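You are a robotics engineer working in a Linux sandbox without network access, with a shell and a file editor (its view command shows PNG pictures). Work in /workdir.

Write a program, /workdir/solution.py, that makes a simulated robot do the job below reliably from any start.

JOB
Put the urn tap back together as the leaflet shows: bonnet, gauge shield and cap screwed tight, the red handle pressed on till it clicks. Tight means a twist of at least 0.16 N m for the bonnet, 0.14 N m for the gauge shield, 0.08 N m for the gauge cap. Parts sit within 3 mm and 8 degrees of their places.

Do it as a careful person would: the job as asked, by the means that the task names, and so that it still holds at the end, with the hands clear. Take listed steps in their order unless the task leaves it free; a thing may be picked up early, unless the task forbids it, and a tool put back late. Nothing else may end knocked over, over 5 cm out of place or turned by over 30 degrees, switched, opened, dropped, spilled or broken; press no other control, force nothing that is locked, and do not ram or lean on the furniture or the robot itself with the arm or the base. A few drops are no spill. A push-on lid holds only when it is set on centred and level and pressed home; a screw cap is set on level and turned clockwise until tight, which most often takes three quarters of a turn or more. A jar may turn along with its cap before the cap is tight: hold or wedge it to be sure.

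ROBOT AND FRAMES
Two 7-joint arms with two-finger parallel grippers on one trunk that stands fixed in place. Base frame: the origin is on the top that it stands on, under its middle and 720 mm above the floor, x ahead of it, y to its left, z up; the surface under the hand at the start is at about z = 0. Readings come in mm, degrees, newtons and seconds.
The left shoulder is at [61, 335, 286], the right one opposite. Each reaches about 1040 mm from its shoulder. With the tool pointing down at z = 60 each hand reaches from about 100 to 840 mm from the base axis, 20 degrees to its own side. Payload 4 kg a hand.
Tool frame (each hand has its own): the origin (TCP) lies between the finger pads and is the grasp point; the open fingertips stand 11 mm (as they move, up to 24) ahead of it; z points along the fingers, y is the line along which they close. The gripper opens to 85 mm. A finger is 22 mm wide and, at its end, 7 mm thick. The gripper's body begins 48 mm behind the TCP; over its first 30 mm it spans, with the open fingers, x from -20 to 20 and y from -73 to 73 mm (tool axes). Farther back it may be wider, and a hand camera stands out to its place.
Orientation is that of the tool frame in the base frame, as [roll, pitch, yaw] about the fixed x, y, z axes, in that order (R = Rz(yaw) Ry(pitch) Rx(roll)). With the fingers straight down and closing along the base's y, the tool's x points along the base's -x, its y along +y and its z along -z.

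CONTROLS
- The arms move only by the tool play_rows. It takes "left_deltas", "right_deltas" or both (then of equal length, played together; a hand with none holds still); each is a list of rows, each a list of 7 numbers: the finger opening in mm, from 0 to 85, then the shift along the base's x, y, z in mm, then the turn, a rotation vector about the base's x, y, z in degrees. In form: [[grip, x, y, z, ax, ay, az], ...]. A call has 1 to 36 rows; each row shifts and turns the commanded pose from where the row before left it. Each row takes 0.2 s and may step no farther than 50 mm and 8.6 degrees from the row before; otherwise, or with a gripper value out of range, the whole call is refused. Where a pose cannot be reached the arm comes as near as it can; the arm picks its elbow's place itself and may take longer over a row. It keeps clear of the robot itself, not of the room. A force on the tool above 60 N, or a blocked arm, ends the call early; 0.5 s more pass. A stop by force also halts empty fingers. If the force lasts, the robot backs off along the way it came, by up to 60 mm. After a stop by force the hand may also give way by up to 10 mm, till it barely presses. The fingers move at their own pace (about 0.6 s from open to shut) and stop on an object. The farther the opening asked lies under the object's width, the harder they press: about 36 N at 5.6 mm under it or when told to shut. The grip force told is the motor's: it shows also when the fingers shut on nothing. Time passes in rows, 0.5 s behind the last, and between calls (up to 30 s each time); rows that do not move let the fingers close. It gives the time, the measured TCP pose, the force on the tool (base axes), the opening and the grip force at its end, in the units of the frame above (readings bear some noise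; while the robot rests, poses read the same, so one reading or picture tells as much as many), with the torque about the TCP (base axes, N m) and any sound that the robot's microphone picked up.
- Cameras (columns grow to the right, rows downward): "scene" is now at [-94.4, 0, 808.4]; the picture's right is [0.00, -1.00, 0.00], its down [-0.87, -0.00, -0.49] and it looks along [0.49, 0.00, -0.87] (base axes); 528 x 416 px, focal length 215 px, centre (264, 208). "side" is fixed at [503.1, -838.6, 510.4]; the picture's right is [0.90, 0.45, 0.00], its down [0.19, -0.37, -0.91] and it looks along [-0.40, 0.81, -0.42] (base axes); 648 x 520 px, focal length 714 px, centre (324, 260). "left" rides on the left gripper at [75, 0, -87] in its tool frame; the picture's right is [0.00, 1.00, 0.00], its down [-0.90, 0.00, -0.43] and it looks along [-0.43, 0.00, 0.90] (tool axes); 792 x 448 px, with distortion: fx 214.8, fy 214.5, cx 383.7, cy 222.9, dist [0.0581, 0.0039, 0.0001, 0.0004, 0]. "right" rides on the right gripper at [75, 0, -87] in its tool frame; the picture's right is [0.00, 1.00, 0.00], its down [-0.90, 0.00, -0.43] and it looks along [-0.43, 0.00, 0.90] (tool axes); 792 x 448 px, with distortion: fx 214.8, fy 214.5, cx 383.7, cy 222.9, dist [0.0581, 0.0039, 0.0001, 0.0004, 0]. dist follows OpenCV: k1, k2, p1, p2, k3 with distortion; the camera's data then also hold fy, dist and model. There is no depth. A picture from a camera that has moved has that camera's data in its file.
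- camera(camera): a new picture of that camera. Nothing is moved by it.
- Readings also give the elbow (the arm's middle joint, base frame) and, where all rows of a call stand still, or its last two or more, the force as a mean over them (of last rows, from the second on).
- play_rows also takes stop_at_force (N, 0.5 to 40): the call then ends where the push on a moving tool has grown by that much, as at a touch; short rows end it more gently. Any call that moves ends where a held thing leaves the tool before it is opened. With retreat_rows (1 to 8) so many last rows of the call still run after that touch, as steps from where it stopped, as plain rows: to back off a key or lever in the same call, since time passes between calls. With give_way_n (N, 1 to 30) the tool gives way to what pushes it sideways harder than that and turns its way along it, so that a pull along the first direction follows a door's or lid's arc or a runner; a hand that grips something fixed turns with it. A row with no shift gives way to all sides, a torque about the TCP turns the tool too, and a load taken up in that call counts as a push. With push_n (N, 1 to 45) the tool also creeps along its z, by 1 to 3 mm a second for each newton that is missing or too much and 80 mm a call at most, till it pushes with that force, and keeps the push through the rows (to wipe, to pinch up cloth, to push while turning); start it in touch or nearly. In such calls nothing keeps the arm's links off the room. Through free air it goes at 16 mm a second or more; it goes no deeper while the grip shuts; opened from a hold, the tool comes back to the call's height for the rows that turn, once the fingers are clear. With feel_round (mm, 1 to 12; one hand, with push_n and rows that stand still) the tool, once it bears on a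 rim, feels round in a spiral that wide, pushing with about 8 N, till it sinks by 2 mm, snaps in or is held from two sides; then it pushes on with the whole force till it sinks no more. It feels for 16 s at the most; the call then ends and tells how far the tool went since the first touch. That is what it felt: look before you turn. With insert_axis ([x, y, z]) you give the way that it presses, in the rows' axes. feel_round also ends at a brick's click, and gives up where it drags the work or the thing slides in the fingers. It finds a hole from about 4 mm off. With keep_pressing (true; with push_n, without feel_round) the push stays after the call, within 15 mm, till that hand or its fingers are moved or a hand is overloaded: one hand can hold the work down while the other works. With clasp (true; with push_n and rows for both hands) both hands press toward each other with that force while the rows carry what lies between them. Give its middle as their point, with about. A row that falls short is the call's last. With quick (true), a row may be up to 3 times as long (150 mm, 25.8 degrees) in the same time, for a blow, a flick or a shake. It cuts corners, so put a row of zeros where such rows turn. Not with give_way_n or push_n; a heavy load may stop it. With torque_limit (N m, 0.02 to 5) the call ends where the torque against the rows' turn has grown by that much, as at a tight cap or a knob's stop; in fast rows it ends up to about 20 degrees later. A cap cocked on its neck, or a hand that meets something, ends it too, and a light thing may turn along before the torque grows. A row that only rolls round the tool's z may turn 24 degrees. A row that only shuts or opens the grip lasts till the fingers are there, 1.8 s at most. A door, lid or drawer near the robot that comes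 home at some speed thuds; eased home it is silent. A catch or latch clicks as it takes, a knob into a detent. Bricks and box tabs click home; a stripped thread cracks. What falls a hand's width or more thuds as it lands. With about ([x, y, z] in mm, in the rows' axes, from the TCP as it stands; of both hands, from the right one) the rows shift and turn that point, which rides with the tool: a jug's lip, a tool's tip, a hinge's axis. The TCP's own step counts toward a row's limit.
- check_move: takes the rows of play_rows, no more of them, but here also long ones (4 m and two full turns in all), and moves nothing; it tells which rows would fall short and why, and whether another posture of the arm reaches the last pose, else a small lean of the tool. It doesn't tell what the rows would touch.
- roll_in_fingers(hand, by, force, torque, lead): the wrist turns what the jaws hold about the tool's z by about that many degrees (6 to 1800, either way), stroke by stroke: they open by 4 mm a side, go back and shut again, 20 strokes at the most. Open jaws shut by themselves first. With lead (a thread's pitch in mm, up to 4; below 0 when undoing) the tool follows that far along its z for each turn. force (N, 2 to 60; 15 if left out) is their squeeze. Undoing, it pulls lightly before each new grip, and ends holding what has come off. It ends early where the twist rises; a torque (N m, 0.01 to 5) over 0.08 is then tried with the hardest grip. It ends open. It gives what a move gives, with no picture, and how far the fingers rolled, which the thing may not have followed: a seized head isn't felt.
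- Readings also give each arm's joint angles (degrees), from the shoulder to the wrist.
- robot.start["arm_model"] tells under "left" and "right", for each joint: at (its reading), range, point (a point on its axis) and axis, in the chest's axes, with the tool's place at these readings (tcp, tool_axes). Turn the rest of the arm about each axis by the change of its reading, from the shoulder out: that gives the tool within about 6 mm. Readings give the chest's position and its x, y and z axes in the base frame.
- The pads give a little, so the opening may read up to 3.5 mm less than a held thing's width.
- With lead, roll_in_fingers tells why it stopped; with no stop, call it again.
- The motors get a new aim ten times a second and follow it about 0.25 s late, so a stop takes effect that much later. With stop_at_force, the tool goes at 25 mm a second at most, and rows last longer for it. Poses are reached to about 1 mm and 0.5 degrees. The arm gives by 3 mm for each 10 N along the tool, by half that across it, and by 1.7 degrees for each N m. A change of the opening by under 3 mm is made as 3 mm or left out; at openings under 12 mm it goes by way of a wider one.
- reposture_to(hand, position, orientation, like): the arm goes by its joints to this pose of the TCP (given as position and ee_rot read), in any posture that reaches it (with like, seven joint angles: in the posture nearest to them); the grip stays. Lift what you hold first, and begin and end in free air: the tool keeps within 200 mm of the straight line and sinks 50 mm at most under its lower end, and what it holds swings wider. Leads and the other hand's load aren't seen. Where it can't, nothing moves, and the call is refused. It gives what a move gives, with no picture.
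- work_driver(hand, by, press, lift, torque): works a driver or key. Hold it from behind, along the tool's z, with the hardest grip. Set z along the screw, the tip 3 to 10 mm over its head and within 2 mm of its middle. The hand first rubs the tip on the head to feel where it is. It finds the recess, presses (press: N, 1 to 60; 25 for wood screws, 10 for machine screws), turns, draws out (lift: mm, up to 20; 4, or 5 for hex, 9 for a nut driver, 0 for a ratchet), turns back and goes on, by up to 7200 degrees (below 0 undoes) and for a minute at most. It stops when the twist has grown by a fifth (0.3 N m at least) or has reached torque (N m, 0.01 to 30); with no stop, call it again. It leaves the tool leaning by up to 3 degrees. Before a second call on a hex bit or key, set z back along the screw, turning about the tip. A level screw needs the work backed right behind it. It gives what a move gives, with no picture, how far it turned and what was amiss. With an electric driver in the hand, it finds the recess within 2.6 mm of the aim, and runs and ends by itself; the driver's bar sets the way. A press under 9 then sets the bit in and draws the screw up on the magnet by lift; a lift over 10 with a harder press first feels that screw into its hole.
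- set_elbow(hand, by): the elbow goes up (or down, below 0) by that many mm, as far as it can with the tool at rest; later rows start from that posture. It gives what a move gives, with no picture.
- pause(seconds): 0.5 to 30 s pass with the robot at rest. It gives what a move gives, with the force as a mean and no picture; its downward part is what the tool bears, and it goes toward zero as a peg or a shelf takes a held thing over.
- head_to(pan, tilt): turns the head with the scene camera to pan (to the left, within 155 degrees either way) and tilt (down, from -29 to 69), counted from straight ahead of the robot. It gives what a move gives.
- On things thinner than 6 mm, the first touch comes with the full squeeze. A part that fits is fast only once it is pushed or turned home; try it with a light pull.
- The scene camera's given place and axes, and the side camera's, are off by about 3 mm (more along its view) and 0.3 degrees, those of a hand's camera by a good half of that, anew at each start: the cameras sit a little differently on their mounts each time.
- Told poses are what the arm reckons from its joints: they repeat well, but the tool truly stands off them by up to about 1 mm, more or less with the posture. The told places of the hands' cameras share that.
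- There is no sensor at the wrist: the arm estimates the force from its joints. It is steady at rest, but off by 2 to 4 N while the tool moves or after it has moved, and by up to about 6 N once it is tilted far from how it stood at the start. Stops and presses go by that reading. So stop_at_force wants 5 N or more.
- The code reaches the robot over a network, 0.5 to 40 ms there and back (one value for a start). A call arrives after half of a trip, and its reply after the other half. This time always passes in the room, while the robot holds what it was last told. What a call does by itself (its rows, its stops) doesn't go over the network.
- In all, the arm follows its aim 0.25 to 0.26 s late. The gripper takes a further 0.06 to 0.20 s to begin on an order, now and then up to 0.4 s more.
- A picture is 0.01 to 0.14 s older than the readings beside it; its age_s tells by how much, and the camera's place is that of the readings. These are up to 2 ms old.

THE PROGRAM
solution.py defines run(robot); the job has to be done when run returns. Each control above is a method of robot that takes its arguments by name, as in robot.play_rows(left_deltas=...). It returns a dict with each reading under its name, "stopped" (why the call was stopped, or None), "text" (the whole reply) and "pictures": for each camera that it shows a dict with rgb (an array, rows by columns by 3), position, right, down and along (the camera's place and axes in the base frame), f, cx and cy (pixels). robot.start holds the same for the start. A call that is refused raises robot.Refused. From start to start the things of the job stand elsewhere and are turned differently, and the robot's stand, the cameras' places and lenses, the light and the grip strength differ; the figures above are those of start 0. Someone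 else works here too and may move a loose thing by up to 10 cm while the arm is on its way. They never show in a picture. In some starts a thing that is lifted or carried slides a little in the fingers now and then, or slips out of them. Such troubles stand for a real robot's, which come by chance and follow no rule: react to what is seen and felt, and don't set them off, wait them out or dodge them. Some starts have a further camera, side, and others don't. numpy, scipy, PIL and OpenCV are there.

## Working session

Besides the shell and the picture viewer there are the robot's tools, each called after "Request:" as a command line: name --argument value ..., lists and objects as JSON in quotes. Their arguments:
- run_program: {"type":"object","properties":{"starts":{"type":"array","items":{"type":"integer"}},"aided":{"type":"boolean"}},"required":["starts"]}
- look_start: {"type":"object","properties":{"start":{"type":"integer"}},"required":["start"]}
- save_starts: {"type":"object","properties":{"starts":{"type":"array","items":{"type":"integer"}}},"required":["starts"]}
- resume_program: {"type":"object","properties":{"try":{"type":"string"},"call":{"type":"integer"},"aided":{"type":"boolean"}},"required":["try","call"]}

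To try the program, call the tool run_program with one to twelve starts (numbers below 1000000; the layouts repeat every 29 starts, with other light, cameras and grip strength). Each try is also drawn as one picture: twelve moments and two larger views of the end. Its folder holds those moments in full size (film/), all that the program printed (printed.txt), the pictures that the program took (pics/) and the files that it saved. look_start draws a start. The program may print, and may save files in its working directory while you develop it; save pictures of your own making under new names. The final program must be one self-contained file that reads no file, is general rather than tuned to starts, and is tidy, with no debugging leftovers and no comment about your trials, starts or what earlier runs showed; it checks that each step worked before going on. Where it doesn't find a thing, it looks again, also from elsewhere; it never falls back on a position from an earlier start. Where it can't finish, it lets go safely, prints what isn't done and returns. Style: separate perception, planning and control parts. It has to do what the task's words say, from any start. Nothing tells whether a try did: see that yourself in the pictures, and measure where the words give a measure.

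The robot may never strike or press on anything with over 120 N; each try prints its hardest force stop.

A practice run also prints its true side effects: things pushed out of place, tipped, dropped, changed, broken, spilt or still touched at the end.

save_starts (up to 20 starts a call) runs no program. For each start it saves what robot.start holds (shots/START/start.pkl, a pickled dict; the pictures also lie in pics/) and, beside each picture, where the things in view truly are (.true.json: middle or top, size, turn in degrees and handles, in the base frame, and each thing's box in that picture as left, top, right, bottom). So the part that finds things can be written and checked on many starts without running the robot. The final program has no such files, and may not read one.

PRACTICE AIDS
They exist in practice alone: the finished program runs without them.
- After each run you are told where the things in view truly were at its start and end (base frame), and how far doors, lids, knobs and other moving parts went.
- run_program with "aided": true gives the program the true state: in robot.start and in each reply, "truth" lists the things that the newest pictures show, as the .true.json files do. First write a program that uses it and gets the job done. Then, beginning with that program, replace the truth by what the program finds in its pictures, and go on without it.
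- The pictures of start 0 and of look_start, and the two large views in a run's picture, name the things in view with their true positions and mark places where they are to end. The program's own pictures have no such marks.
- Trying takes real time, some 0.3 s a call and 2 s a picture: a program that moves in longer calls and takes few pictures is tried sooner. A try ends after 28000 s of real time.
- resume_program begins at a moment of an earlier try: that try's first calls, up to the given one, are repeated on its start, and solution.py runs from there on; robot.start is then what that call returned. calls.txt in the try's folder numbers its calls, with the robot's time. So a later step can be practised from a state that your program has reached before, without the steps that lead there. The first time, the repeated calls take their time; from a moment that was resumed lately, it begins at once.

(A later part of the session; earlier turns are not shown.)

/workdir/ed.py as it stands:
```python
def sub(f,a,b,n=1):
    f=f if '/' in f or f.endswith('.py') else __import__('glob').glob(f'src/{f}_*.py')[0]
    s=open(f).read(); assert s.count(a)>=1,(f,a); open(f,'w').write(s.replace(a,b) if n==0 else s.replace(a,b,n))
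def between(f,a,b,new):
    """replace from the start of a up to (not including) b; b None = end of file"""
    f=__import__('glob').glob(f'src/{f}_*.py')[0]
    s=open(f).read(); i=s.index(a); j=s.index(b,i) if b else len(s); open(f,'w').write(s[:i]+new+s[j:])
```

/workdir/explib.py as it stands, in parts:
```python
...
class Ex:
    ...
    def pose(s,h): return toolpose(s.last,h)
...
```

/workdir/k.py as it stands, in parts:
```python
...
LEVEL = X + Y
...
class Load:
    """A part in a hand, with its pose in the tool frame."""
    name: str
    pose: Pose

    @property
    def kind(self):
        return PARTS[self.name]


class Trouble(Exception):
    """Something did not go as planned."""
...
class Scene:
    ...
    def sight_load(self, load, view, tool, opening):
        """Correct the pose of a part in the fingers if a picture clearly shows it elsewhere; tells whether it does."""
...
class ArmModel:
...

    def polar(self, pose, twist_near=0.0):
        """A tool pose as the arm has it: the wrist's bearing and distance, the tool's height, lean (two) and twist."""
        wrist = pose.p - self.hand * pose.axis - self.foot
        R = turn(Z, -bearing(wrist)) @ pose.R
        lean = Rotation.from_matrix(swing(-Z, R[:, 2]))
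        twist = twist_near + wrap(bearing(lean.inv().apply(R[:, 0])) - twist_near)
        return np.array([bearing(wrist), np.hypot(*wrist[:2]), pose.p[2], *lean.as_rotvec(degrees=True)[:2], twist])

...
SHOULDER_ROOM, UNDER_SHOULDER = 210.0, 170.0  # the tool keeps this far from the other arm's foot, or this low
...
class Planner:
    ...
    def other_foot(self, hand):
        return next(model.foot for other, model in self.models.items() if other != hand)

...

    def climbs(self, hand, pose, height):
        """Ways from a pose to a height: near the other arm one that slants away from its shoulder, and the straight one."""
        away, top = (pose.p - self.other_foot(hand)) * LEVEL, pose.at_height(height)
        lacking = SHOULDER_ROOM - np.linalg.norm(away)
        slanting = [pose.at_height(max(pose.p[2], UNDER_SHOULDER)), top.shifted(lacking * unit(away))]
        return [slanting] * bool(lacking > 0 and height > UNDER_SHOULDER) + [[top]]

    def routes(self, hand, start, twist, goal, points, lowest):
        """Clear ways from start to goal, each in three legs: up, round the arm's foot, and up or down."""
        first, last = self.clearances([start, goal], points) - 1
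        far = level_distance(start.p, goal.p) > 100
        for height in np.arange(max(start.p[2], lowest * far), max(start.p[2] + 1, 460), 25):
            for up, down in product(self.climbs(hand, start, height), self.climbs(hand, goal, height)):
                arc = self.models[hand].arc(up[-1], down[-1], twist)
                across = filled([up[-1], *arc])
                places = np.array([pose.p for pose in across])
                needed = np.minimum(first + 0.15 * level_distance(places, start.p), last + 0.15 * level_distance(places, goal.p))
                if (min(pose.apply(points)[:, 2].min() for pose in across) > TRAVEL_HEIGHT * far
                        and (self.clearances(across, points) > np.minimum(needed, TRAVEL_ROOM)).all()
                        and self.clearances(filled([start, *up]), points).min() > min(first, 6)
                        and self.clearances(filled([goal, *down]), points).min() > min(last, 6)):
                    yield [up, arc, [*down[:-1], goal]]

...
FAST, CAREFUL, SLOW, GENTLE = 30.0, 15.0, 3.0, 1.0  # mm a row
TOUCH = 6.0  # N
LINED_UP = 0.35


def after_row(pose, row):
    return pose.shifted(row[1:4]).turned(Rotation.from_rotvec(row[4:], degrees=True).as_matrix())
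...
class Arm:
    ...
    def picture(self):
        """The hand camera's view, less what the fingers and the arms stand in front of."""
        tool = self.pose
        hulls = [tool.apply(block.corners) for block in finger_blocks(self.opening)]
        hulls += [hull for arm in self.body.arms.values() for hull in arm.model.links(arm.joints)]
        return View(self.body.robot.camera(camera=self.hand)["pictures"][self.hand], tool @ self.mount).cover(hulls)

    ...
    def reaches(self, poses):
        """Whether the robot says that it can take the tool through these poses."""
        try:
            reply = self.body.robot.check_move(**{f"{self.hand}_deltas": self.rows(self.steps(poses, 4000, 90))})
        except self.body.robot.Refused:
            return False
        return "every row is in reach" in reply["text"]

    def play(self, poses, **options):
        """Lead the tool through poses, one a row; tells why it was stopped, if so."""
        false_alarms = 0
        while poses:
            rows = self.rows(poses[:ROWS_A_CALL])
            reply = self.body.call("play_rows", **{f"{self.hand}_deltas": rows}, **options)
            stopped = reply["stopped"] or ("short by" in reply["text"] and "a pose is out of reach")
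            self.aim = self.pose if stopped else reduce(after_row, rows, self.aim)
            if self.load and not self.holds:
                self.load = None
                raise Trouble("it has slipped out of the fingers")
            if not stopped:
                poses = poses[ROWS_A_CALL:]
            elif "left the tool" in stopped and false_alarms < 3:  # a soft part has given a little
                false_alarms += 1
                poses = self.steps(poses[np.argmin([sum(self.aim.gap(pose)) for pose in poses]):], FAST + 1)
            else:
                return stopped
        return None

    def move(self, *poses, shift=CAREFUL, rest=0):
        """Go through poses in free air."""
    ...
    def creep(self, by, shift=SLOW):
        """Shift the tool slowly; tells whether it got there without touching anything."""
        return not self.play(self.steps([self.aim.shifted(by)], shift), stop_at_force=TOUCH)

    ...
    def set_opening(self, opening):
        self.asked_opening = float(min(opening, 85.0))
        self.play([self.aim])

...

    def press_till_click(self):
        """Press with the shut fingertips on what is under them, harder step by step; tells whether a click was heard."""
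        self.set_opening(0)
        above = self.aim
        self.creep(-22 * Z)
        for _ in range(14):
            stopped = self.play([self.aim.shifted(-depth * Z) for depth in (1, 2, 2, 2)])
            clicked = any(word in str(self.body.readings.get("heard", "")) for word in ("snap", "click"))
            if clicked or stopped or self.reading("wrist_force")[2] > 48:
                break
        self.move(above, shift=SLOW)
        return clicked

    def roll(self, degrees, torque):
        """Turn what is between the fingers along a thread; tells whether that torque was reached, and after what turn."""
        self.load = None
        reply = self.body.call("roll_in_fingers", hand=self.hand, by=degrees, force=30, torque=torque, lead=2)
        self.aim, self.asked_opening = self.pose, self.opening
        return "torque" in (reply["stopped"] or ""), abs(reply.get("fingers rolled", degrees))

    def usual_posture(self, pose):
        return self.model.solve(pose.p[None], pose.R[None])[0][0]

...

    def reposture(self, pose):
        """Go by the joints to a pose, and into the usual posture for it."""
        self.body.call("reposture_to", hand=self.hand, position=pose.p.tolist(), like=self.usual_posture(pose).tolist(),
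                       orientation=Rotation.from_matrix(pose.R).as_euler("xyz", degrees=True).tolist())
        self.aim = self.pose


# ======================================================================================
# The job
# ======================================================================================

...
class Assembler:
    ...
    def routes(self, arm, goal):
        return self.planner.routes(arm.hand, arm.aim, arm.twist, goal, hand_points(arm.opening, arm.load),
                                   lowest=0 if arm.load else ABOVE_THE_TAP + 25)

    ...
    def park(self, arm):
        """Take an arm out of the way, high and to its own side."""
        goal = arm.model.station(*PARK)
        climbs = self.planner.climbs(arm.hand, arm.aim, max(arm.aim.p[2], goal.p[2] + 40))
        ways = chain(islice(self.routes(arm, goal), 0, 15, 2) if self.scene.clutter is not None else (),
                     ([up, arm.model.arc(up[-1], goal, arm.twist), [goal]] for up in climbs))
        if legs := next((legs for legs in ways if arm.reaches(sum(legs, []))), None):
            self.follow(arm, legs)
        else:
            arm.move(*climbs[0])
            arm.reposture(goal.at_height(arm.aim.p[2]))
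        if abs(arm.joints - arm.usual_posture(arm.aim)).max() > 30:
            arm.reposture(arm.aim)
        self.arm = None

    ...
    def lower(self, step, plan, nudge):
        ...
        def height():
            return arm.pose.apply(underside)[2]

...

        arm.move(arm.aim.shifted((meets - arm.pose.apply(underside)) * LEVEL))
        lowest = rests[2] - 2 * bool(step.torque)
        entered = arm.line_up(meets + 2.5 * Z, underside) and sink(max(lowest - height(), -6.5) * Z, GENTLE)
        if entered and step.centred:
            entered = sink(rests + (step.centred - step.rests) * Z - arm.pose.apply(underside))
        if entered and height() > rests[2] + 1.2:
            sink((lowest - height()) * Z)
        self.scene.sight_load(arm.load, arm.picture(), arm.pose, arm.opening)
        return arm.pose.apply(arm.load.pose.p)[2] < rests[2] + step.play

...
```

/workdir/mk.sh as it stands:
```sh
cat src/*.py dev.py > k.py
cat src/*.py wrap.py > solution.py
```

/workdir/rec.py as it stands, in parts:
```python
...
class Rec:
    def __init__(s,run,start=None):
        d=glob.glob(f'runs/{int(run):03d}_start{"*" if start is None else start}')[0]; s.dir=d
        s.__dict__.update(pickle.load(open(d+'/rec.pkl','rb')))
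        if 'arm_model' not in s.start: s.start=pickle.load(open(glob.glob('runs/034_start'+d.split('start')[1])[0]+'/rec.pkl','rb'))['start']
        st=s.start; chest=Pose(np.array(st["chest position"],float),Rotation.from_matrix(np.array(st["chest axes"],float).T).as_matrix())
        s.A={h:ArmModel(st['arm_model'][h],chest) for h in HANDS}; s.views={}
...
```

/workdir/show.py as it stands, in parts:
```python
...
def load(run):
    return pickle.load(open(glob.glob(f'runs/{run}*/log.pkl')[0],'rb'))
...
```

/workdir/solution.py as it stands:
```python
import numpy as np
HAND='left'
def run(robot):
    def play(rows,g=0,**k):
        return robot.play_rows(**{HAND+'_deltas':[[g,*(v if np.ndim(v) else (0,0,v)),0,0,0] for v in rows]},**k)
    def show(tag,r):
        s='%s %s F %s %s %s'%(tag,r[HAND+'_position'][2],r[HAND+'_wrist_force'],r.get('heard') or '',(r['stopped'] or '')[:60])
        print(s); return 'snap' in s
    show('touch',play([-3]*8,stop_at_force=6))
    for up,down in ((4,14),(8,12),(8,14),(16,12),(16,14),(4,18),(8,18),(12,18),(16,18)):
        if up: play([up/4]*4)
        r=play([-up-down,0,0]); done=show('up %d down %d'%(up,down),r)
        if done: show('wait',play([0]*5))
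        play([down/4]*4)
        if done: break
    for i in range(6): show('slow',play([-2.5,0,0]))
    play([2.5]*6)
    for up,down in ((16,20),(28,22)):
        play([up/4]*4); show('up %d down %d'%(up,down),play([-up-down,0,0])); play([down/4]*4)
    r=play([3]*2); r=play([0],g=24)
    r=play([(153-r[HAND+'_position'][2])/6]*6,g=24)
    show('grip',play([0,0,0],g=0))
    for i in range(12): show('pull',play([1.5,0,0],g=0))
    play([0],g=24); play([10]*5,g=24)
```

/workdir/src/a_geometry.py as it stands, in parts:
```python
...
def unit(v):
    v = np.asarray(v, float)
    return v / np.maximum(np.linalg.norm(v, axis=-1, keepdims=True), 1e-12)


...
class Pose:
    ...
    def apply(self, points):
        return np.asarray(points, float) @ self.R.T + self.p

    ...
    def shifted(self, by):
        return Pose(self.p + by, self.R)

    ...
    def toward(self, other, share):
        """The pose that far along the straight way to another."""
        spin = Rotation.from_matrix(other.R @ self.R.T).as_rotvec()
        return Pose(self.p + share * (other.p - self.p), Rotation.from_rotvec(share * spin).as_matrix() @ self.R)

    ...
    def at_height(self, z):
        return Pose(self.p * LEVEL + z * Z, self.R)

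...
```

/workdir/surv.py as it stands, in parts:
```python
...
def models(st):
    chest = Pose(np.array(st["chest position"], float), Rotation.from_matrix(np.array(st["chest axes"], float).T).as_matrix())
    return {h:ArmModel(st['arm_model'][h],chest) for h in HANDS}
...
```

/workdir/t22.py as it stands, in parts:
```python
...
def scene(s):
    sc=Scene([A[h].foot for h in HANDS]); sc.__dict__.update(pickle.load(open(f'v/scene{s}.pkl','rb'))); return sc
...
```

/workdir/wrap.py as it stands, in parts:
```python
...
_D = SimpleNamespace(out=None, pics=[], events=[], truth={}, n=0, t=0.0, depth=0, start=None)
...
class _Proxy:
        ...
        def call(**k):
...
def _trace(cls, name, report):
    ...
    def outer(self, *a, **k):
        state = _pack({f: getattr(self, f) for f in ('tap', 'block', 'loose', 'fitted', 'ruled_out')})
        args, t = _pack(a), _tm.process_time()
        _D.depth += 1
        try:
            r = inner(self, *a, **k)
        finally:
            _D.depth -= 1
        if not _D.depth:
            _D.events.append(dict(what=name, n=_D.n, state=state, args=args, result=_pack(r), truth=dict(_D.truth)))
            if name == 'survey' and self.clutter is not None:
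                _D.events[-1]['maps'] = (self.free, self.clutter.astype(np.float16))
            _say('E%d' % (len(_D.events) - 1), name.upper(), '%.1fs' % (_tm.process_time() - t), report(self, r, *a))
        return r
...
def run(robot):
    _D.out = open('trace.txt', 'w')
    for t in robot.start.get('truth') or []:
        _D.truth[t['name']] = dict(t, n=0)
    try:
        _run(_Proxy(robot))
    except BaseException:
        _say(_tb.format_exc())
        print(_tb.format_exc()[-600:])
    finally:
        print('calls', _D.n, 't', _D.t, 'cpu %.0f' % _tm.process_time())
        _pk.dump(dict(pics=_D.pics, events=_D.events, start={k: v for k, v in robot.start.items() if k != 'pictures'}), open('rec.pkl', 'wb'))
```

```bash
cd /workdir && cp -r src src_bak_043 && cat > fix4.py <<'E'
from ed import *
between('m','    def press_till_click','    def roll(','''    def press_till_click(self):
        """Press with the shut fingertips on what is under them, more briskly each time; tells whether it clicked."""
        self.set_opening(0)
        above = self.aim
        self.creep(-22 * Z)
        touch = self.aim
        for run_up, depth, rows in PRESSES:
            self.move(touch.shifted(run_up * Z), shift=2 * SLOW)
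            start, end = self.aim, touch.shifted(-depth * Z)
            stopped = self.play([start.toward(end, (row + 1) / rows) for row in range(rows)] + [end] * 2)
            clicked = any(word in str(self.body.readings.get("heard", "")) for word in ("snap", "click"))
            if clicked or stopped:
                break
        self.move(above, shift=2 * SLOW)
        return clicked

''')
sub('m','LINED_UP = 0.35\n','''LINED_UP = 0.35
# Run-up, depth and rows of a press. Rubber under a part gives way to a slow press, but much less to a brisk one.
PRESSES = ((0, 16, 8), (4, 14, 1), (8, 14, 1), (10, 15, 1), (12, 16, 1), (14, 16, 1), (16, 17, 1))
''')
sub('m','''            if self.load and not self.holds:
                self.load = None
                raise Trouble("it has slipped out of the fingers")
''','''            self.check_load()
''')
sub('m','''    def play(self, poses''','''    def check_load(self):
        """Note where the load is, and make sure that it is still held."""
        if self.load:
            self.load.last_place = self.pose.apply(self.load.pose.apply(self.load.kind.middle))
            if not self.holds:
                self.load = None
                raise Trouble("it has slipped out of the fingers")

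    def play(self, poses''')
sub('c','''    name: str
    pose: Pose

    @property
    def kind''','''    name: str
    pose: Pose
    last_place: np.ndarray = None  # of its middle in the room, while it was held

    @property
    def kind''')
between('m','    def reposture(',None,'''    def reposture(self, pose):
        """Go by the joints to a pose, and into the usual posture for it; tells whether the robot found a way."""
        for _ in range(6):
            with suppress(Trouble):
                self.body.call("reposture_to", hand=self.hand, position=pose.p.tolist(), like=self.usual_posture(pose).tolist(),
                               orientation=Rotation.from_matrix(pose.R).as_euler("xyz", degrees=True).tolist())
                self.aim = self.pose
                return True
        return False
''')
sub('p','''            arm.reposture(goal.at_height(arm.aim.p[2]))
''','''            if not arm.reposture(goal.at_height(arm.aim.p[2])):
                raise Trouble("the arm finds no way to its side")
''')
between('i','    def climbs(','    def routes(','''    def climbs(self, hand, pose, height):
        """Ways from a pose to a height: straight up, or slanting to stay in reach or away from the other shoulder."""
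        model, top = self.models[hand], pose.at_height(height)
        if np.any(model.overreach(top)):
            levels = [pose.at_height(z) for z in np.arange(pose.p[2], height, 10)]
            return [[next((level for level in levels[::-1] if not np.any(model.overreach(level))), pose),
                     top.shifted(-model.overreach(top))]]
        away = (pose.p - self.other_foot(hand)) * LEVEL
        lacking = SHOULDER_ROOM - np.linalg.norm(away)
        slanting = [pose.at_height(max(pose.p[2], UNDER_SHOULDER)), top.shifted(lacking * unit(away))]
        return [slanting] * bool(lacking > 0 and height > UNDER_SHOULDER) + [[top]]

''')
sub('h','''    def polar(self''','''    def overreach(self, pose):
        """The level shift by which a tool pose lies beyond what the nearly stretched arm reaches."""
        wrist = pose.p - self.hand * pose.axis - self.shoulder
        reach = np.sqrt(max((0.98 * (self.upper + self.fore)) ** 2 - wrist[2] ** 2, 0))
        return unit(wrist * LEVEL) * max(np.hypot(*wrist[:2]) - reach, 0)

    def polar(self''')
# seal acceptance
sub('p','''        self.scene.sight_load(arm.load, arm.picture(), arm.pose, arm.opening)
        return arm.pose.apply(arm.load.pose.p)[2] < rests[2] + step.play''','''        self.scene.sight_load(arm.load, arm.picture(), arm.pose, arm.opening)
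        return max(height(), arm.pose.apply(arm.load.pose.p)[2]) < rests[2] + step.play''')
sub('wrap.py',"""        _pk.dump(dict(pics=_D.pics, events""","""        for i in range(0, len(_D.pics), 50): _pk.dump(_D.pics[i:i + 50], open('recpics%03d.pkl' % i, 'wb'))
        _pk.dump(dict(events""")
sub('wrap.py',"(self.free, self.clutter.astype(np.float16))","(self.free, self.clutter.clip(-100, 120).round().astype(np.int8))")
sub('rec.py',"""        if 'arm_model'""","""        if 'pics' not in s.__dict__: s.pics=sum((pickle.load(open(f,'rb')) for f in sorted(glob.glob(d+'/recpics*.pkl'))),[])
        if 'arm_model'""")
E
python3 fix4.py && sh mk.sh && awk '$1>=369 && $1<=380' runs/043_start26/trace.txt | cut -c1-180;  awk '$1>=446 && $1<=450' runs/043_start26/trace.txt | cut -c1-180; echo; grep -B3 "SIGHT_LOAD.*seal.* \(8[0-9]\|9[0-9]\)\.[0-9 ]\] tilt" runs/04[3]*/trace.txt runs/039*/trace.txt | grep -v PIC | cut -d- -f2- | cut -c1-200 | sed 's/q \[.*\]//' | head -80
```

```text
369  700.0 l play (1, array([-0.7,  1.4,  0. ]))  -> [229.  -79.7 145.6] F [-0.5  2.2  0.2] w 12.0 25.8 q [44, 33, -35, 101, 23, 53, -43]   
370  701.3 l play (3, array([ -0.1,   0.3, -15.8]))  -> [228.5 -78.9 129.8] F [0.3 0.5 0.6] w 12.0 25.5 q [45, 34, -34, 102, 24, 50, -44]   
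371  702.0 l play (1, array([ 0.3, -0.3, -1.5])) {'stop_at_force': 6.0} -> [228.7 -79.1 128.7] F [0.2 2.1 1.2] w 12.0 25.2 q [45, 34, -34, 102, 24, 50, -44]   
372  702.7 l play (1, array([ 0.2, -0.2, -1.9])) {'stop_at_force': 6.0} -> [228.5 -79.2 126.4] F [-0.4  0.8  1.5] w 12.0 25.1 q [45, 35, -34, 102, 24, 50, -44]   
373  703.4 l play (1, array([ 0.3, -0.1, -1.1])) {'stop_at_force': 6.0} -> [229.7 -79.  125.4] F [0.7 2.  1.6] w 12.0 25.5 q [45, 35, -33, 102, 25, 50, -44]   
374  704.1 l play (1, array([-0.4, -0.3, -1.6])) {'stop_at_force': 6.0} -> [228.7 -79.4 123.9] F [-0.2  0.4  0.8] w 12.0 25.5 q [45, 35, -33, 102, 25, 50, -44]   
375  704.8 l play (1, array([ 0. ,  0. , -1.6])) {'stop_at_force': 6.0} -> [228.7 -79.6 122. ] F [-0.2  0.4  0.9] w 12.0 25.3 q [45, 35, -33, 102, 25, 49, -44]   
376  705.5 l play (1, array([ 0. ,  0. , -1.2])) {'stop_at_force': 6.0} -> [228.6 -79.5 120.7] F [0.3 0.1 1.4] w 12.0 25.7 q [46, 35, -33, 103, 25, 49, -44]   
377  707.4 l play (7, array([ 0. ,  0. , -6.1])) {'stop_at_force': 6.0} -> [229.6 -79.8 116.3] F [0.2 2.  2.9] w 12.0 25.6 q [46, 36, -33, 103, 25, 48, -44]   
378  708.1 l play (1, array([ 0. ,  0. , -1.7])) {'stop_at_force': 6.0} -> [229.5 -79.8 116.3] F [-0.6  3.3  7.6] w 12.0 25.4 q [46, 36, -33, 103, 25, 48, -44]   
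379  708.1 PIC 55 left
379  708.1 E49 SIGHT_LOAD 0.1s seal slid True 0.43 0.72 held [-0.6  0.3 42. ] ax [ -0.   -0.  -57.3] | [229.3 -79.9  78.3] tilt 1 yaw 29 TRUE [230.0, -80.0, 94.0] tilt 0 (n379)
380  709.6 l play (1, array([0., 0., 0.]))  -> [229.2 -79.7 116.2] F [-0.8  2.   0.8] w 21.9 0.1 q [46, 36, -33, 103, 25, 48, -44]   
446  785.0 l play (1, array([ 0. ,  0. , -0.6])) {'stop_at_force': 6.0} -> [229.8 -79.5 122.9] F [0.1 0.9 1.2] w 12.0 23.3 q [47, 34, -31, 102, 23, 49, -43]   
447  786.9 l play (7, array([ 0. ,  0. , -6.5])) {'stop_at_force': 6.0} -> [229.9 -80.1 117.1] F [0.2 2.  3.5] w 12.0 23.0 q [47, 35, -30, 102, 23, 48, -43]   
448  787.6 l play (1, array([ 0. ,  0. , -1.4])) {'stop_at_force': 6.0} -> [229.9 -80.1 117.1] F [0.  2.7 5.6] w 12.0 23.0 q [47, 35, -30, 103, 23, 48, -43]   
449  787.6 PIC 67 left
449  787.6 E60 SIGHT_LOAD 0.1s seal slid False 0.55 0.61 held [-0.5 -0.  28.8] ax [  0.2   0.  -57.3] | [229.8 -79.9  92.3] tilt 0 yaw -76 TRUE [230.0, -80.0, 94.0] tilt 1 (n449)
450  789.2 l play (1, array([0., 0., 0.]))  -> [229.7 -80.1 117. ] F [-0.7  0.9  1.6] w 21.9 0.2 q [47, 35, -31, 102, 23, 48, -43]   

369  580.9 r play (1, array([ 0. ,  0. , -1.8])) {'stop_at_force': 6.0} -> [263.5 -45.2 119.6] F [-2.1 -1.1  2.5] w 12.0 16.5    
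370  582.6 r play (6, array([ 0. ,  0. , -5.6])) {'stop_at_force': 6.0} -> [263.8 -45.3 114. ] F [-1.4  0.7  2.5] w 12.0 16.6    
0.1 -0.  28.3] ax [  0.1  -0.  -57.3] | [263.8 -45.3  89.7] tilt 0 yaw -0 TRUE [264.0, -44.0, 90.0] tilt 1 (n371)
-
374  590.9 l play (1, array([ 0. ,  0. , -1.6])) {'stop_at_force': 6.0} -> [264.1 -43.6 120.8] F [ 2.  -1.5 -3. ] w 12.8 15.3    
375  592.9 l play (7, array([ 0. ,  0. , -6.4])) {'stop_at_force': 6.0} -> [264.  -43.5 114.3] F [ 1.5 -0.2 -2.8] w 12.8 15.0    
0.  28.4] ax [ -0.3   0.  -57.3] | [264.1 -43.6  89.9] tilt 0 yaw 44 TRUE [264.0, -44.0, 90.0] tilt 1 (n376)
-
486  738.1 l play (1, array([ 0. ,  0. , -1.8])) {'stop_at_force': 6.0} -> [228.7  -8.4 120.4] F [-0.7  2.6  2. ] w 12.0 14.8    
487  739.9 l play (6, array([ 0. ,  0. , -5.8])) {'stop_at_force': 6.0} -> [229.   -8.1 114.8] F [-1.1  2.3  2. ] w 12.0 15.1    
0.  28.2] ax [ -0.2  -0.  -57.3] | [229.3  -8.3  90.6] tilt 0 yaw 29 TRUE [230.0, -9.0, 91.0] tilt 0 (n488)
-
605  757.9 l play (1, array([ 0.5,  0. , -0.9])) {'stop_at_force': 6.0} -> [229.1 -78.9 120.6] F [-1.5  0.2  0.8] w 12.4 18.0    
606  759.5 l play (7, array([ 0. ,  0. , -6.2])) {'stop_at_force': 6.0} -> [229.  -79.1 117.6] F [-0.4 -0.6  2.8] w 12.4 18.1  stopped in row 6 (left hand): the force 
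0.3  -0.  -57.3] | [229.  -79.2  92.9] tilt 0 yaw 59 TRUE [230.0, -80.0, 94.0] tilt 1 (n607)
-
630  779.4 l play (1, array([ 0. ,  0. , -1.6])) {'stop_at_force': 6.0} -> [228.7 -78.3 121. ] F [-2.2 -1.2 -0.2] w 12.4 18.1    
631  781.4 l play (7, array([ 0. ,  0. , -6.4])) {'stop_at_force': 6.0} -> [228.4 -78.3 114.7] F [-1.7  1.7  1.8] w 12.4 18.6    
0.3  -0.  -57.3] | [228.4 -78.4  90. ] tilt 0 yaw 60 TRUE [229.0, -79.0, 91.0] tilt 1 (n632)
-
434  684.6 l play (1, array([ 0.2, -0.1, -1.2])) {'stop_at_force': 6.0} -> [263.8 -43.2 121.1] F [-1.1  0.7 -1. ] w 12.0 23.9    
435  686.5 l play (7, array([ 0. ,  0. , -6.4])) {'stop_at_force': 6.0} -> [264.6 -43.4 114.3] F [-1.8  0.2 -1. ] w 12.0 23.7    
0.  28.1] ax [ -0.3   0.  -57.3] | [264.7 -43.5  90.2] tilt 0 yaw 45 TRUE [265.0, -44.0, 91.0] tilt 0 (n436)
-
484  777.6 l play (1, array([ 0.1,  0.3, -1.8])) {'stop_at_force': 6.0} -> [229.6  -8.9 121.4] F [-1.   0.4  0.4] w 12.4 16.4    
485  779.3 l play (6, array([ 0. ,  0. , -5.8])) {'stop_at_force': 6.0} -> [229.4  -8.7 115.5] F [ 1.6 -0.5  1.2] w 12.4 16.6    
0.3 -0.  29.1] ax [ -0.    0.  -57.3] | [229.2  -8.5  90.4] tilt 0 yaw 59 TRUE [229.0, -8.0, 91.0] tilt 1 (n486)
-
414  649.6 l play (1, array([ 0. ,  0. , -1.7])) {'stop_at_force': 6.0} -> [229.3 -78.7 120.7] F [-0.3 -0.6 -1.4] w 12.5 16.6    
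415  651.5 l play (7, array([ 0. ,  0. , -6.3])) {'stop_at_force': 6.0} -> [229.5 -78.8 114.9] F [ 0.3 -0.8 -0.8] w 12.5 16.1    
0.  28.2] ax [ -0.1  -0.  -57.3] | [229.6 -78.9  90.7] tilt 0 yaw 44 TRUE [229.0, -80.0, 91.0] tilt 1 (n416)
-
653  996.0 r play (1, array([ 0. ,  0. , -1.4])) {'stop_at_force': 6.0} -> [158.1 132.7 121.8] F [-1.4 -1.  -0.9] w 12.5 21.5    
654  998.0 r play (7, array([ 0. ,  0. , -6.5])) {'stop_at_force': 6.0} -> [158.7 132.7 115.4] F [-0.1 -1.2 -1.4] w 12.5 21.4    
0.3 -0.  28.8] ax [ -0.2   0.  -57.3] | [158.6 132.3  90.6] tilt 0 yaw 75 TRUE [159.0, 133.0, 91.0] tilt 1 (n655)
-
377  707.4 l play (7, array([ 0. ,  0. , -6.1])) {'stop_at_force': 6.0} -> [229.6 -79.8 116.3] F [0.2 2.  2.9] w 12.0 25.6    
378  708.1 l play (1, array([ 0. ,  0. , -1.7])) {'stop_at_force': 6.0} -> [229.5 -79.8 116.3] F [-0.6  3.3  7.6] w 12.0 25.4    
0.6  0.3 42. ] ax [ -0.   -0.  -57.3] | [229.3 -79.9  78.3] tilt 1 yaw 29 TRUE [230.0, -80.0, 94.0] tilt 0 (n379)
-
447  786.9 l play (7, array([ 0. ,  0. , -6.5])) {'stop_at_force': 6.0} -> [229.9 -80.1 117.1] F [0.2 2.  3.5] w 12.0 23.0    
448  787.6 l play (1, array([ 0. ,  0. , -1.4])) {'stop_at_force': 6.0} -> [229.9 -80.1 117.1] F [0.  2.7 5.6] w 12.0 23.0    
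0.5 -0.  28.8] ax [  0.2   0.  -57.3] | [229.8 -79.9  92.3] tilt 0 yaw -76 TRUE [230.0, -80.0, 94.0] tilt 1 (n449)
-
514  864.9 l play (1, array([ 0. ,  0. , -1.3])) {'stop_at_force': 6.0} -> [228.9 -79.4 120.8] F [-0.9  1.3  0.8] w 12.0 22.1    
515  866.8 l play (7, array([ 0. ,  0. , -6.3])) {'stop_at_force': 6.0} -> [229.1 -79.6 114.2] F [-0.7  1.5  1.6] w 12.0 22.6    
57.3] | [229.6 -80.1  90.1] tilt 0 yaw -76 TRUE [229.0, -80.0, 90.0] tilt 1 (n516)
-
415  724.4 l play (1, array([ 0. ,  0. , -1.1])) {'stop_at_force': 6.0} -> [228.5 -78.4 120.3] F [-1.6  0.7  1.9] w 12.1 15.4    
416  726.3 l play (7, array([ 0. ,  0. , -6.4])) {'stop_at_force': 6.0} -> [228.  -78.4 114.5] F [-1.4  0.3  4.1] w 12.1 14.6    
0.2   0.  -57.3] | [228.6 -79.   90.5] tilt 0 yaw 30 TRUE [229.0, -79.0, 90.0] tilt 0 (n417)
-
415  632.8 l play (1, array([ 0. ,  0. , -1.5])) {'stop_at_force': 6.0} -> [229.7 -79.1 120.5] F [ 0.2 -0.9  1.8] w 12.7 18.1    
416  634.9 l play (7, array([ 0. ,  0. , -6.3])) {'stop_at_force': 6.0} -> [229.7 -79.4 117.6] F [ 0.2 -0.7  1.5] w 12.7 18.5  stopped in row 7 (left hand): the force on
0.1  0.  28.1] ax [  0.3  -0.  -57.3] | [229.7 -79.5  93.5] tilt 0 yaw 29 TRUE [230.0, -80.0, 94.0] tilt 1 (n417)
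-
433  649.2 l play (1, array([ 0. ,  0. , -1.8])) {'stop_at_force': 6.0} -> [229.3 -78.9 120.9] F [-0.4  0.1  1. ] w 12.7 18.0    
434  651.1 l play (7, array([ 0. ,  0. , -6.5])) {'stop_at_force': 6.0} -> [229.5 -79.1 114.5] F [0.1 0.7 1.8] w 12.7 17.9    
0.1  0.  28.1] ax [  0.3  -0.  -57.3] | [229.5 -79.2  90.4] tilt 0 yaw 29 TRUE [229.0, -79.0, 91.0] tilt 1 (n435)
-
408  617.9 l play (1, array([ 0. ,  0. , -1.4])) {'stop_at_force': 6.0} -> [229.3  -8.7 121.2] F [-0.3  1.4  2.1] w 12.1 19.3    
409  619.8 l play (7, array([ 0. ,  0. , -6.5])) {'stop_at_force': 6.0} -> [229.3  -8.3 114.3] F [-0.4  1.3  3.1] w 12.1 19.4    
0.1 -0.  27.6] ax [  0.1  -0.  -57.3] | [229.1  -8.3  90.7] tilt 0 yaw 44 TRUE [230.0, -9.0, 91.0] tilt 0 (n410)
-
394  611.6 r play (1, array([ 0. ,  0. , -1.4])) {'stop_at_force': 6.0} -> [263.9  25.5 121.8] F [ 1.5 -0.9  0.5] w 12.0 21.6    
395  613.5 r play (7, array([ 0. ,  0. , -6.5])) {'stop_at_force': 6.0} -> [264.3  25.  115.8] F [1.5 0.6 1. ] w 12.0 21.5    
0.2  -0.  -57.3] | [264.7  25.8  90.9] tilt 0 yaw 14 TRUE [265.0, 26.0, 91.0] tilt 0 (n396)
-
554  882.3 l play (1, array([ 0. ,  0. , -1.1])) {'stop_at_force': 6.0} -> [228.9 -78.3 121.2] F [-0.3  0.   1.9] w 12.5 15.2    
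555  884.2 l play (7, array([ 0. ,  0. , -6.3])) {'stop_at_force': 6.0} -> [229.  -77.8 114.8] F [ 1.7 -0.8  0. ] w 12.5 15.4    
0.  29.1] ax [ -0.   -0.  -57.3] | [229.2 -78.   89.7] tilt 0 yaw -0 TRUE [229.0, -79.0, 90.0] tilt 2 (n556)
-
414  676.9 l play (1, array([ 0. ,  0. , -1.7])) {'stop_at_force': 6.0} -> [229.4 -80.  121.2] F [-0.6  1.2 -0.2] w 12.4 16.6    
415  678.8 l play (6, array([ 0. ,  0. , -5.8])) {'stop_at_force': 6.0} -> [229.6 -80.  117.9] F [-1.1  0.9  0.8] w 12.4 16.0  stopped in row 6 (left hand): the force 
0.6  0.  28.7] ax [ -0.3   0.  -57.3] | [229.1 -79.4  93.2] tilt 0 yaw 29 TRUE [230.0, -80.0, 94.0] tilt 1 (n416)
-
458  726.7 l play (6, array([ 0. ,  0. , -5.9])) {'stop_at_force': 6.0} -> [229.8 -80.  117.6] F [-2.2  0.4  4.7] w 12.1 17.3    
459  727.5 l play (1, array([ 0. ,  0. , -1.5])) {'stop_at_force': 6.0} -> [229.7 -79.9 117.6] F [-2.9  1.7  9. ] w 12.1 17.1    
0.1  0.  29.6] ax [ -1.5   0.  -57.3] | [229.1 -79.3  92. ] tilt 0 yaw -91 TRUE [230.0, -80.0, 92.0] tilt 23 (n460)
-
```

```bash
cd /workdir && ls && wc -l src/*.py && cat src/p_job.py
```

```text
dev.py
e1.py
e10.py
e11.py
e12.py
e2.py
e3.py
e4.py
e5.py
e6.py
e7.py
e8.py
e9.py
eB.py
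ed.py
explib.py
fix1.py
fix2.py
fix3.py
fix4.py
gripcal.pkl
jab.py
jab2.py
jab3.py
k.py
mc.py
mk.sh
mkexp.py
mkres.py
o1.txt
o2.txt
pics
pre1.py
pre2.py
pre3.py
pre4.py
rec.py
runs
sheet.py
shots
show.py
sol_dev_034.py
solution.py
src
src_bak_037
src_bak_043
start0
surv.py
t1.py
t10.py
t11.py
t12.py
t13.py
t14.py
t15.py
t16.py
t17.py
t18.py
t19.py
t2.py
t20.py
t21.py
t22.py
t3.py
t30.py
t31.py
t32.py
t33.py
t4.py
t40.py
t41.py
t42.py
t43.py
t44.py
t45.py
t46.py
t47.py
t48.py
t49.py
t5.py
t50.py
t51.py
t6.py
t60.py
t61.py
t62.py
t63.py
t64.py
t65.py
t66.py
t67.py
t68.py
t7.py
t70.py
t71.py
t72.py
t73.py
t74.py
t75.py
t76.py
t77.py
t78.py
t79.py
t8.py
t80.py
t9.py
t90.py
tab.py
tab2.py
tapfit.pkl
tr.sh
v
wrap.py
  119 src/a_geometry.py
  153 src/b_shapes.py
  181 src/c_models.py
  106 src/d_view.py
   97 src/e_fit.py
   82 src/f_colour.py
  319 src/g_find.py
  118 src/h_kin.py
  263 src/i_plan.py
  213 src/m_arm.py
  340 src/p_job.py
 1991 total


# ======================================================================================
# The job
# ======================================================================================

TRIES_A_STEP, MOVES_A_FETCH, AIMS_A_GRIP, PLANS_A_CHOICE, ROUTES_A_PLAN = 10, 7, 3, 60, 2
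ABOVE_THE_TAP = 205.0
NUDGES = ((0, 0), (0, 0), (0.8, 0), (0, 0), (-0.8, 0), (0, 0.8), (0, 0), (0, -0.8))  # of the aim, along the tool's x and y


class Assembler:
    """Carries out the leaflet's steps, with one arm at work and the other parked."""

    def __init__(self, robot):
        self.arms = Body(robot).arms
        self.scene = Scene([arm.model.foot for arm in self.arms.values()])
        self.planner = Planner(self.scene, {hand: arm.model for hand, arm in self.arms.items()})
        self.arm = None  # the one that is not parked

    # ---- getting about

    def routes(self, arm, goal):
        return self.planner.routes(arm.hand, arm.aim, arm.twist, goal, hand_points(arm.opening, arm.load),
                                   lowest=0 if arm.load else ABOVE_THE_TAP + 25)

    @staticmethod
    def follow(arm, legs):
        for leg, shift in zip(legs, (CAREFUL, FAST, CAREFUL)):
            if max(arm.aim.gap(leg[-1])) > 0.5:
                arm.move(*leg, shift=shift, rest=int(leg is legs[-1] or max(leg[-1].gap(legs[-1][-1])) < 0.5))

    def park(self, arm):
        """Take an arm out of the way, high and to its own side."""
        goal = arm.model.station(*PARK)
        climbs = self.planner.climbs(arm.hand, arm.aim, max(arm.aim.p[2], goal.p[2] + 40))
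        ways = chain(islice(self.routes(arm, goal), 0, 15, 2) if self.scene.clutter is not None else (),
                     ([up, arm.model.arc(up[-1], goal, arm.twist), [goal]] for up in climbs))
        if legs := next((legs for legs in ways if arm.reaches(sum(legs, []))), None):
            self.follow(arm, legs)
        else:
            arm.move(*climbs[0])
            if not arm.reposture(goal.at_height(arm.aim.p[2])):
                raise Trouble("the arm finds no way to its side")
        if abs(arm.joints - arm.usual_posture(arm.aim)).max() > 30:
            arm.reposture(arm.aim)
        self.arm = None

    def begin(self, plans):
        """Go to the first pose of the first plan that an arm can carry out, and return that plan, or None."""
        if self.arm:
            self.arm.raise_elbow()
        for plan in islice(plans, PLANS_A_CHOICE):
            arm = self.arms[plan.hand]
            if self.arm not in (None, arm):
                self.park(self.arm)
            if not arm.load and abs(arm.opening - plan.opening) > 3:
                arm.set_opening(plan.opening)
            routes = (legs for legs in islice(self.routes(arm, plan.poses[0]), 3 * ROUTES_A_PLAN)
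                      if self.planner.arm_stays_clear(arm.hand, arm.joints, [arm.aim, *sum(legs, []), *plan.poses[1:]]))
            for legs in islice(routes, ROUTES_A_PLAN):
                if arm.reaches(sum(legs, []) + plan.poses[1:]):
                    self.arm = arm
                    self.follow(arm, legs)
                    return plan
        return None

    # ---- looking

    def survey(self, name):
        """Look over the whole table, from further places too if the part or the tap is not seen."""
        if self.arm:
            self.park(self.arm)
        views = []
        for stations in SURVEYS:
            for arm in self.arms.values():
                self.arm = arm
                arm.set_opening(85)
                for station in stations:
                    way = arm.model.arc(arm.aim, arm.model.station(*station), arm.twist)
                    if arm.reaches(way):
                        arm.move(*way, shift=FAST, rest=1)
                        views.append(arm.picture())
                self.park(arm)
            self.scene.survey(views)
            if name in self.scene.loose:
                return
        raise Trouble("it is not to be seen" if self.scene.tap else "the tap is not to be seen")

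    def loaded_picture(self):
        """Take a picture, make sure in it that the held part has not slid, and return what else it shows."""
        arm, view = self.arm, self.arm.picture()
        if self.scene.sight_load(arm.load, view, arm.pose, arm.opening):
            raise Trouble("it has slid in the fingers")
        return view.cover(arm.load.kind.shape.placed(arm.pose @ arm.load.pose))

    # ---- handling parts

    def grasp(self, name, part, grip):
        """Go slowly to the grip, close the fingers on a part that has this pose, and return the load."""
        arm, kind, opening = self.arm, PARTS[name], self.arm.opening
        if not arm.creep(grip.p - arm.aim.p) and arm.pose.gap(grip)[0] > 2.5:
            raise Trouble("the fingers met something on their way to it")
        arm.close_on(kind)
        self.scene.loose.pop(name, None)
        if not (arm.holds and kind.width - 5 < arm.opening < opening - 5):
            raise Trouble("the fingers did not close on it")
        held = arm.pose.inverse() @ part
        held = held.turned(swing(held.axis, held.axis * [1, 0, 1]))
        return Load(name, Pose(held.p * [1, 0, 1], held.R))

    def take(self, name, plan, views):
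        """Add two looks to the views of a part and take it as planned; tells whether it was where the plan has it."""
        arm = self.arm
        part = self.scene.loose[name] = plan.part
        for poses in ([], plan.poses[1:3]):
            if poses:
                arm.move(*(part @ plan.part.inverse() @ pose for pose in poses), rest=1)
            views.append(arm.picture())
            self.scene.sight(name, views)
            part = self.scene.loose.get(name)
            if not part or part.gap(plan.part)[0] > 4 or angle_between(part.axis, plan.part.axis) > 5:
                return False
        near, grip, lifted, out = (part @ plan.part.inverse() @ pose for pose in plan.poses[2:])
        arm.move(near)
        arm.load = self.grasp(name, part, grip)
        arm.move(lifted, shift=2 * SLOW)
        arm.move(out, rest=1)
        return True

    def take_back(self, step, inserters):
        """Take a part that is not right in the tap, and lift it out."""
        part = self.scene.loose.pop(step.part)
        plan = self.begin(self.planner.extractions(step, part, inserters))
        if not plan:
            raise Trouble("no hand can get at it")
        arm = self.arm
        arm.move(*plan.poses[1:3])
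        load = self.grasp(step.part, part, plan.poses[3])
        if step.torque:
            arm.roll(-1500, torque=1)
            arm.close_on(load.kind)
        arm.load = load
        arm.move(arm.aim.shifted(10 * Z), shift=SLOW)
        self.rise(step)

    def set_down(self, inserters):
        """Put the held part on a free spot, upright if the grip allows."""
        arm, load = self.arm, self.arm.load
        self.scene.sight_load(load, arm.picture(), arm.pose, arm.opening)
        plan = self.begin(self.planner.set_downs(arm.hand, arm.aim, load, arm.opening, inserters))
        if not plan:
            raise Trouble("there is no place to put it down")
        planned = load.pose
        self.scene.sight_load(load, arm.picture(), arm.pose, arm.opening)
        down = plan.poses[1] @ planned @ load.pose.inverse()
        down = down.shifted(max(1 - down.apply(hand_points(arm.opening))[:, 2].min(), 0) * Z)
        arm.move(down.shifted(20 * Z))
        arm.creep(-20.3 * Z)
        arm.let_go(plan.opening)
        self.scene.loose[load.name] = plan.part
        arm.move(arm.aim.backed(STAND_OFF + 10), shift=3 * SLOW)

    def fetch(self, step, inserters):
        """Get a part into a hand that reaches the tap, upright and held from straight above."""
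        if step.part in self.scene.loose and self.scene.loose[step.part].p[2] > 50:
            self.take_back(step, inserters)
            self.set_down(inserters)
        views = []
        for _ in range(MOVES_A_FETCH):
            if step.part not in self.scene.loose:
                views.clear()
                self.survey(step.part)
            plan = self.begin(self.planner.fetches(step.part, inserters))
            if not plan:
                del self.scene.loose[step.part]
                raise Trouble("no hand can get at it")
            if self.take(step.part, plan, views):
                if plan.direct:
                    return
                views.clear()
                self.set_down(inserters)
        if step.part in self.scene.loose:
            self.scene.rule_out(step.part, self.scene.loose.pop(step.part))
        raise Trouble("it could not be got into a good grip")

    def lower(self, step, plan, nudge):
        """Sight the held part's place and lower the part until it rests there; tells whether it went in."""
        arm = self.arm
        views = [self.loaded_picture()]
        arm.move(*plan.poses[1:3], rest=1)
        views.append(self.loaded_picture())
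        meets, rests = self.scene.sight_target(step, views)
        meets, underside = meets + arm.aim.R @ [*nudge, 0], arm.load.pose.p

        def height():
            return arm.pose.apply(underside)[2]

        def sink(by, shift=SLOW):
            goal = height() + by[2]
            for _ in range(2):
                if arm.creep(by * LEVEL + (goal - height()) * Z, shift) or height() < rests[2] + 1.2:
                    return True
                if not step.torque:
                    break
                arm.feel_in()
                by = 0 * by
            return height() < goal + 1.2

        arm.move(arm.aim.shifted((meets - arm.pose.apply(underside)) * LEVEL))
        lowest = rests[2] - 2 * bool(step.torque)
        entered = arm.line_up(meets + 2.5 * Z, underside) and sink(max(lowest - height(), -6.5) * Z, GENTLE)
        if entered and step.centred:
            entered = sink(rests + (step.centred - step.rests) * Z - arm.pose.apply(underside))
        if entered and height() > rests[2] + 1.2:
            sink((lowest - height()) * Z)
        self.scene.sight_load(arm.load, arm.picture(), arm.pose, arm.opening)
        return max(height(), arm.pose.apply(arm.load.pose.p)[2]) < rests[2] + step.play

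    def insert(self, step, nudges):
        """Bring the held part into its place, with a slightly different aim after each miss."""
        arm = self.arm
        for nudge in islice(nudges, AIMS_A_GRIP):
            plan = self.begin(self.planner.insertions(step, arm.hand, arm.load))
            if not plan:
                raise Trouble("the hand does not reach its place")
            if self.lower(step, plan, nudge):
                return
            arm.move(arm.aim.at_height(plan.poses[2].p[2]), shift=2 * SLOW)
        raise Trouble("it does not go in")

    def screw_tight(self, step):
        """Screw the part down till the twist is reached, and again to be sure that it no longer gives."""
        arm = self.arm
        for _ in range(6):
            tight, turned = arm.roll(400, step.torque)
            if tight and turned < 20:
                return
        raise Trouble("it does not get tight")

    def rise(self, step):
        """Draw the hand straight up, till it and its load are clear of the tap and of the part that was put in."""
        arm, kind = self.arm, PARTS[step.part]
        top = self.scene.tap.p[2] + max(step.clears, (step.home + kind.height) * (not arm.load))
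        lowest = arm.aim.apply(hand_points(arm.opening, arm.load))[:, 2].min()
        arm.move(arm.aim.shifted(max(top + 15 - lowest, 0) * Z), shift=3 * SLOW)

    def inspect(self, step):
        """Look at a part's place, from another side too if need be; tells whether the part sits there."""
        plans = self.planner.inspections(step)
        if arm := self.arm:
            plans.sort(key=lambda plan: (plan.hand != arm.hand, sum(arm.aim.gap(plan.poses[0]))))
        for first in (0, len(plans) // 3 + 1):
            if plan := self.begin(plans[first:]):
                views = [self.arm.picture()]
                self.arm.move(*plan.poses[1:], rest=1)
                if self.scene.sight_fitted(step, views + [self.arm.picture()]):
                    return True
        return False

    def inserters(self, step):
        """The hands that reach a part's place."""
        return [hand for hand in HANDS if self.planner.insertions(step, hand)] or list(HANDS)

    def assemble(self, step, nudges):
        """One try at one step of the leaflet."""
        if not self.scene.tap:
            self.survey(step.part)
        self.fetch(step, self.inserters(step))
        self.insert(step, nudges)
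        if step.torque:
            self.screw_tight(step)
        else:
            self.arm.let_go(self.arm.opening + 10)
        self.rise(step)
        if step.clicks and not self.arm.press_till_click():
            raise Trouble("it does not click")
        if not self.inspect(step):
            raise Trouble("it does not sit in its place")

    def get_clear(self, step):
        """After trouble, take the hand away from what it was at, and put down what it still holds."""
        arm = self.arm
        if not arm or not self.scene.tap:
            return
        if not arm.load:
            arm.set_opening(max(arm.opening, PARTS[step.part].width + 12))
        if level_distance(arm.aim.p, self.scene.tap.apply(step.x * X)) < 25:
            self.rise(step)
        elif arm.aim.p[2] < 100:
            arm.move(arm.aim.backed(STAND_OFF))
        if arm.load:
            self.set_down(self.inserters(step))

    def recover(self, step):
        """After trouble, get clear and look for a lost part in the tap; tells whether the step is done all the same."""
        self.get_clear(step)
        if not self.scene.tap or step.part in self.scene.loose or not self.inspect(step):
            return False
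        if step.torque or step.clicks:  # nothing shows that it is fast, so it is put on anew
            self.scene.loose[step.part] = self.scene.fitted.pop(step.part)
        return step.part in self.scene.fitted

    def carry_out(self, step):
        """Try a step until it is done; tells whether it is."""
        nudges = cycle(NUDGES)
        for tries in range(TRIES_A_STEP):
            try:
                if not (tries and self.recover(step)):
                    self.assemble(step, nudges)
                return True
            except Trouble as trouble:
                print(f"{PARTS[step.part].label}: {trouble}")
        return False

    def withdraw(self, step):
        """Leave the hand empty and out of the way."""
        with suppress(Trouble):
            self.get_clear(step)
        with suppress(Trouble):
            if self.arm and self.arm.load:
                self.arm.creep(-self.arm.aim.p[2] * Z)
                self.arm.let_go(self.arm.opening + 12)
            if self.arm:
                self.park(self.arm)

    def run(self):
        for arm in self.arms.values():
            with suppress(Trouble):
                self.park(arm)
        left = list(STEPS)
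        while left and self.carry_out(left[0]):
            del left[0]
        self.withdraw(left[0] if left else STEPS[-1])
        if left:
            print("Not done:", ", ".join(PARTS[step.part].label for step in left))


def run(robot):
    Assembler(robot).run()
```

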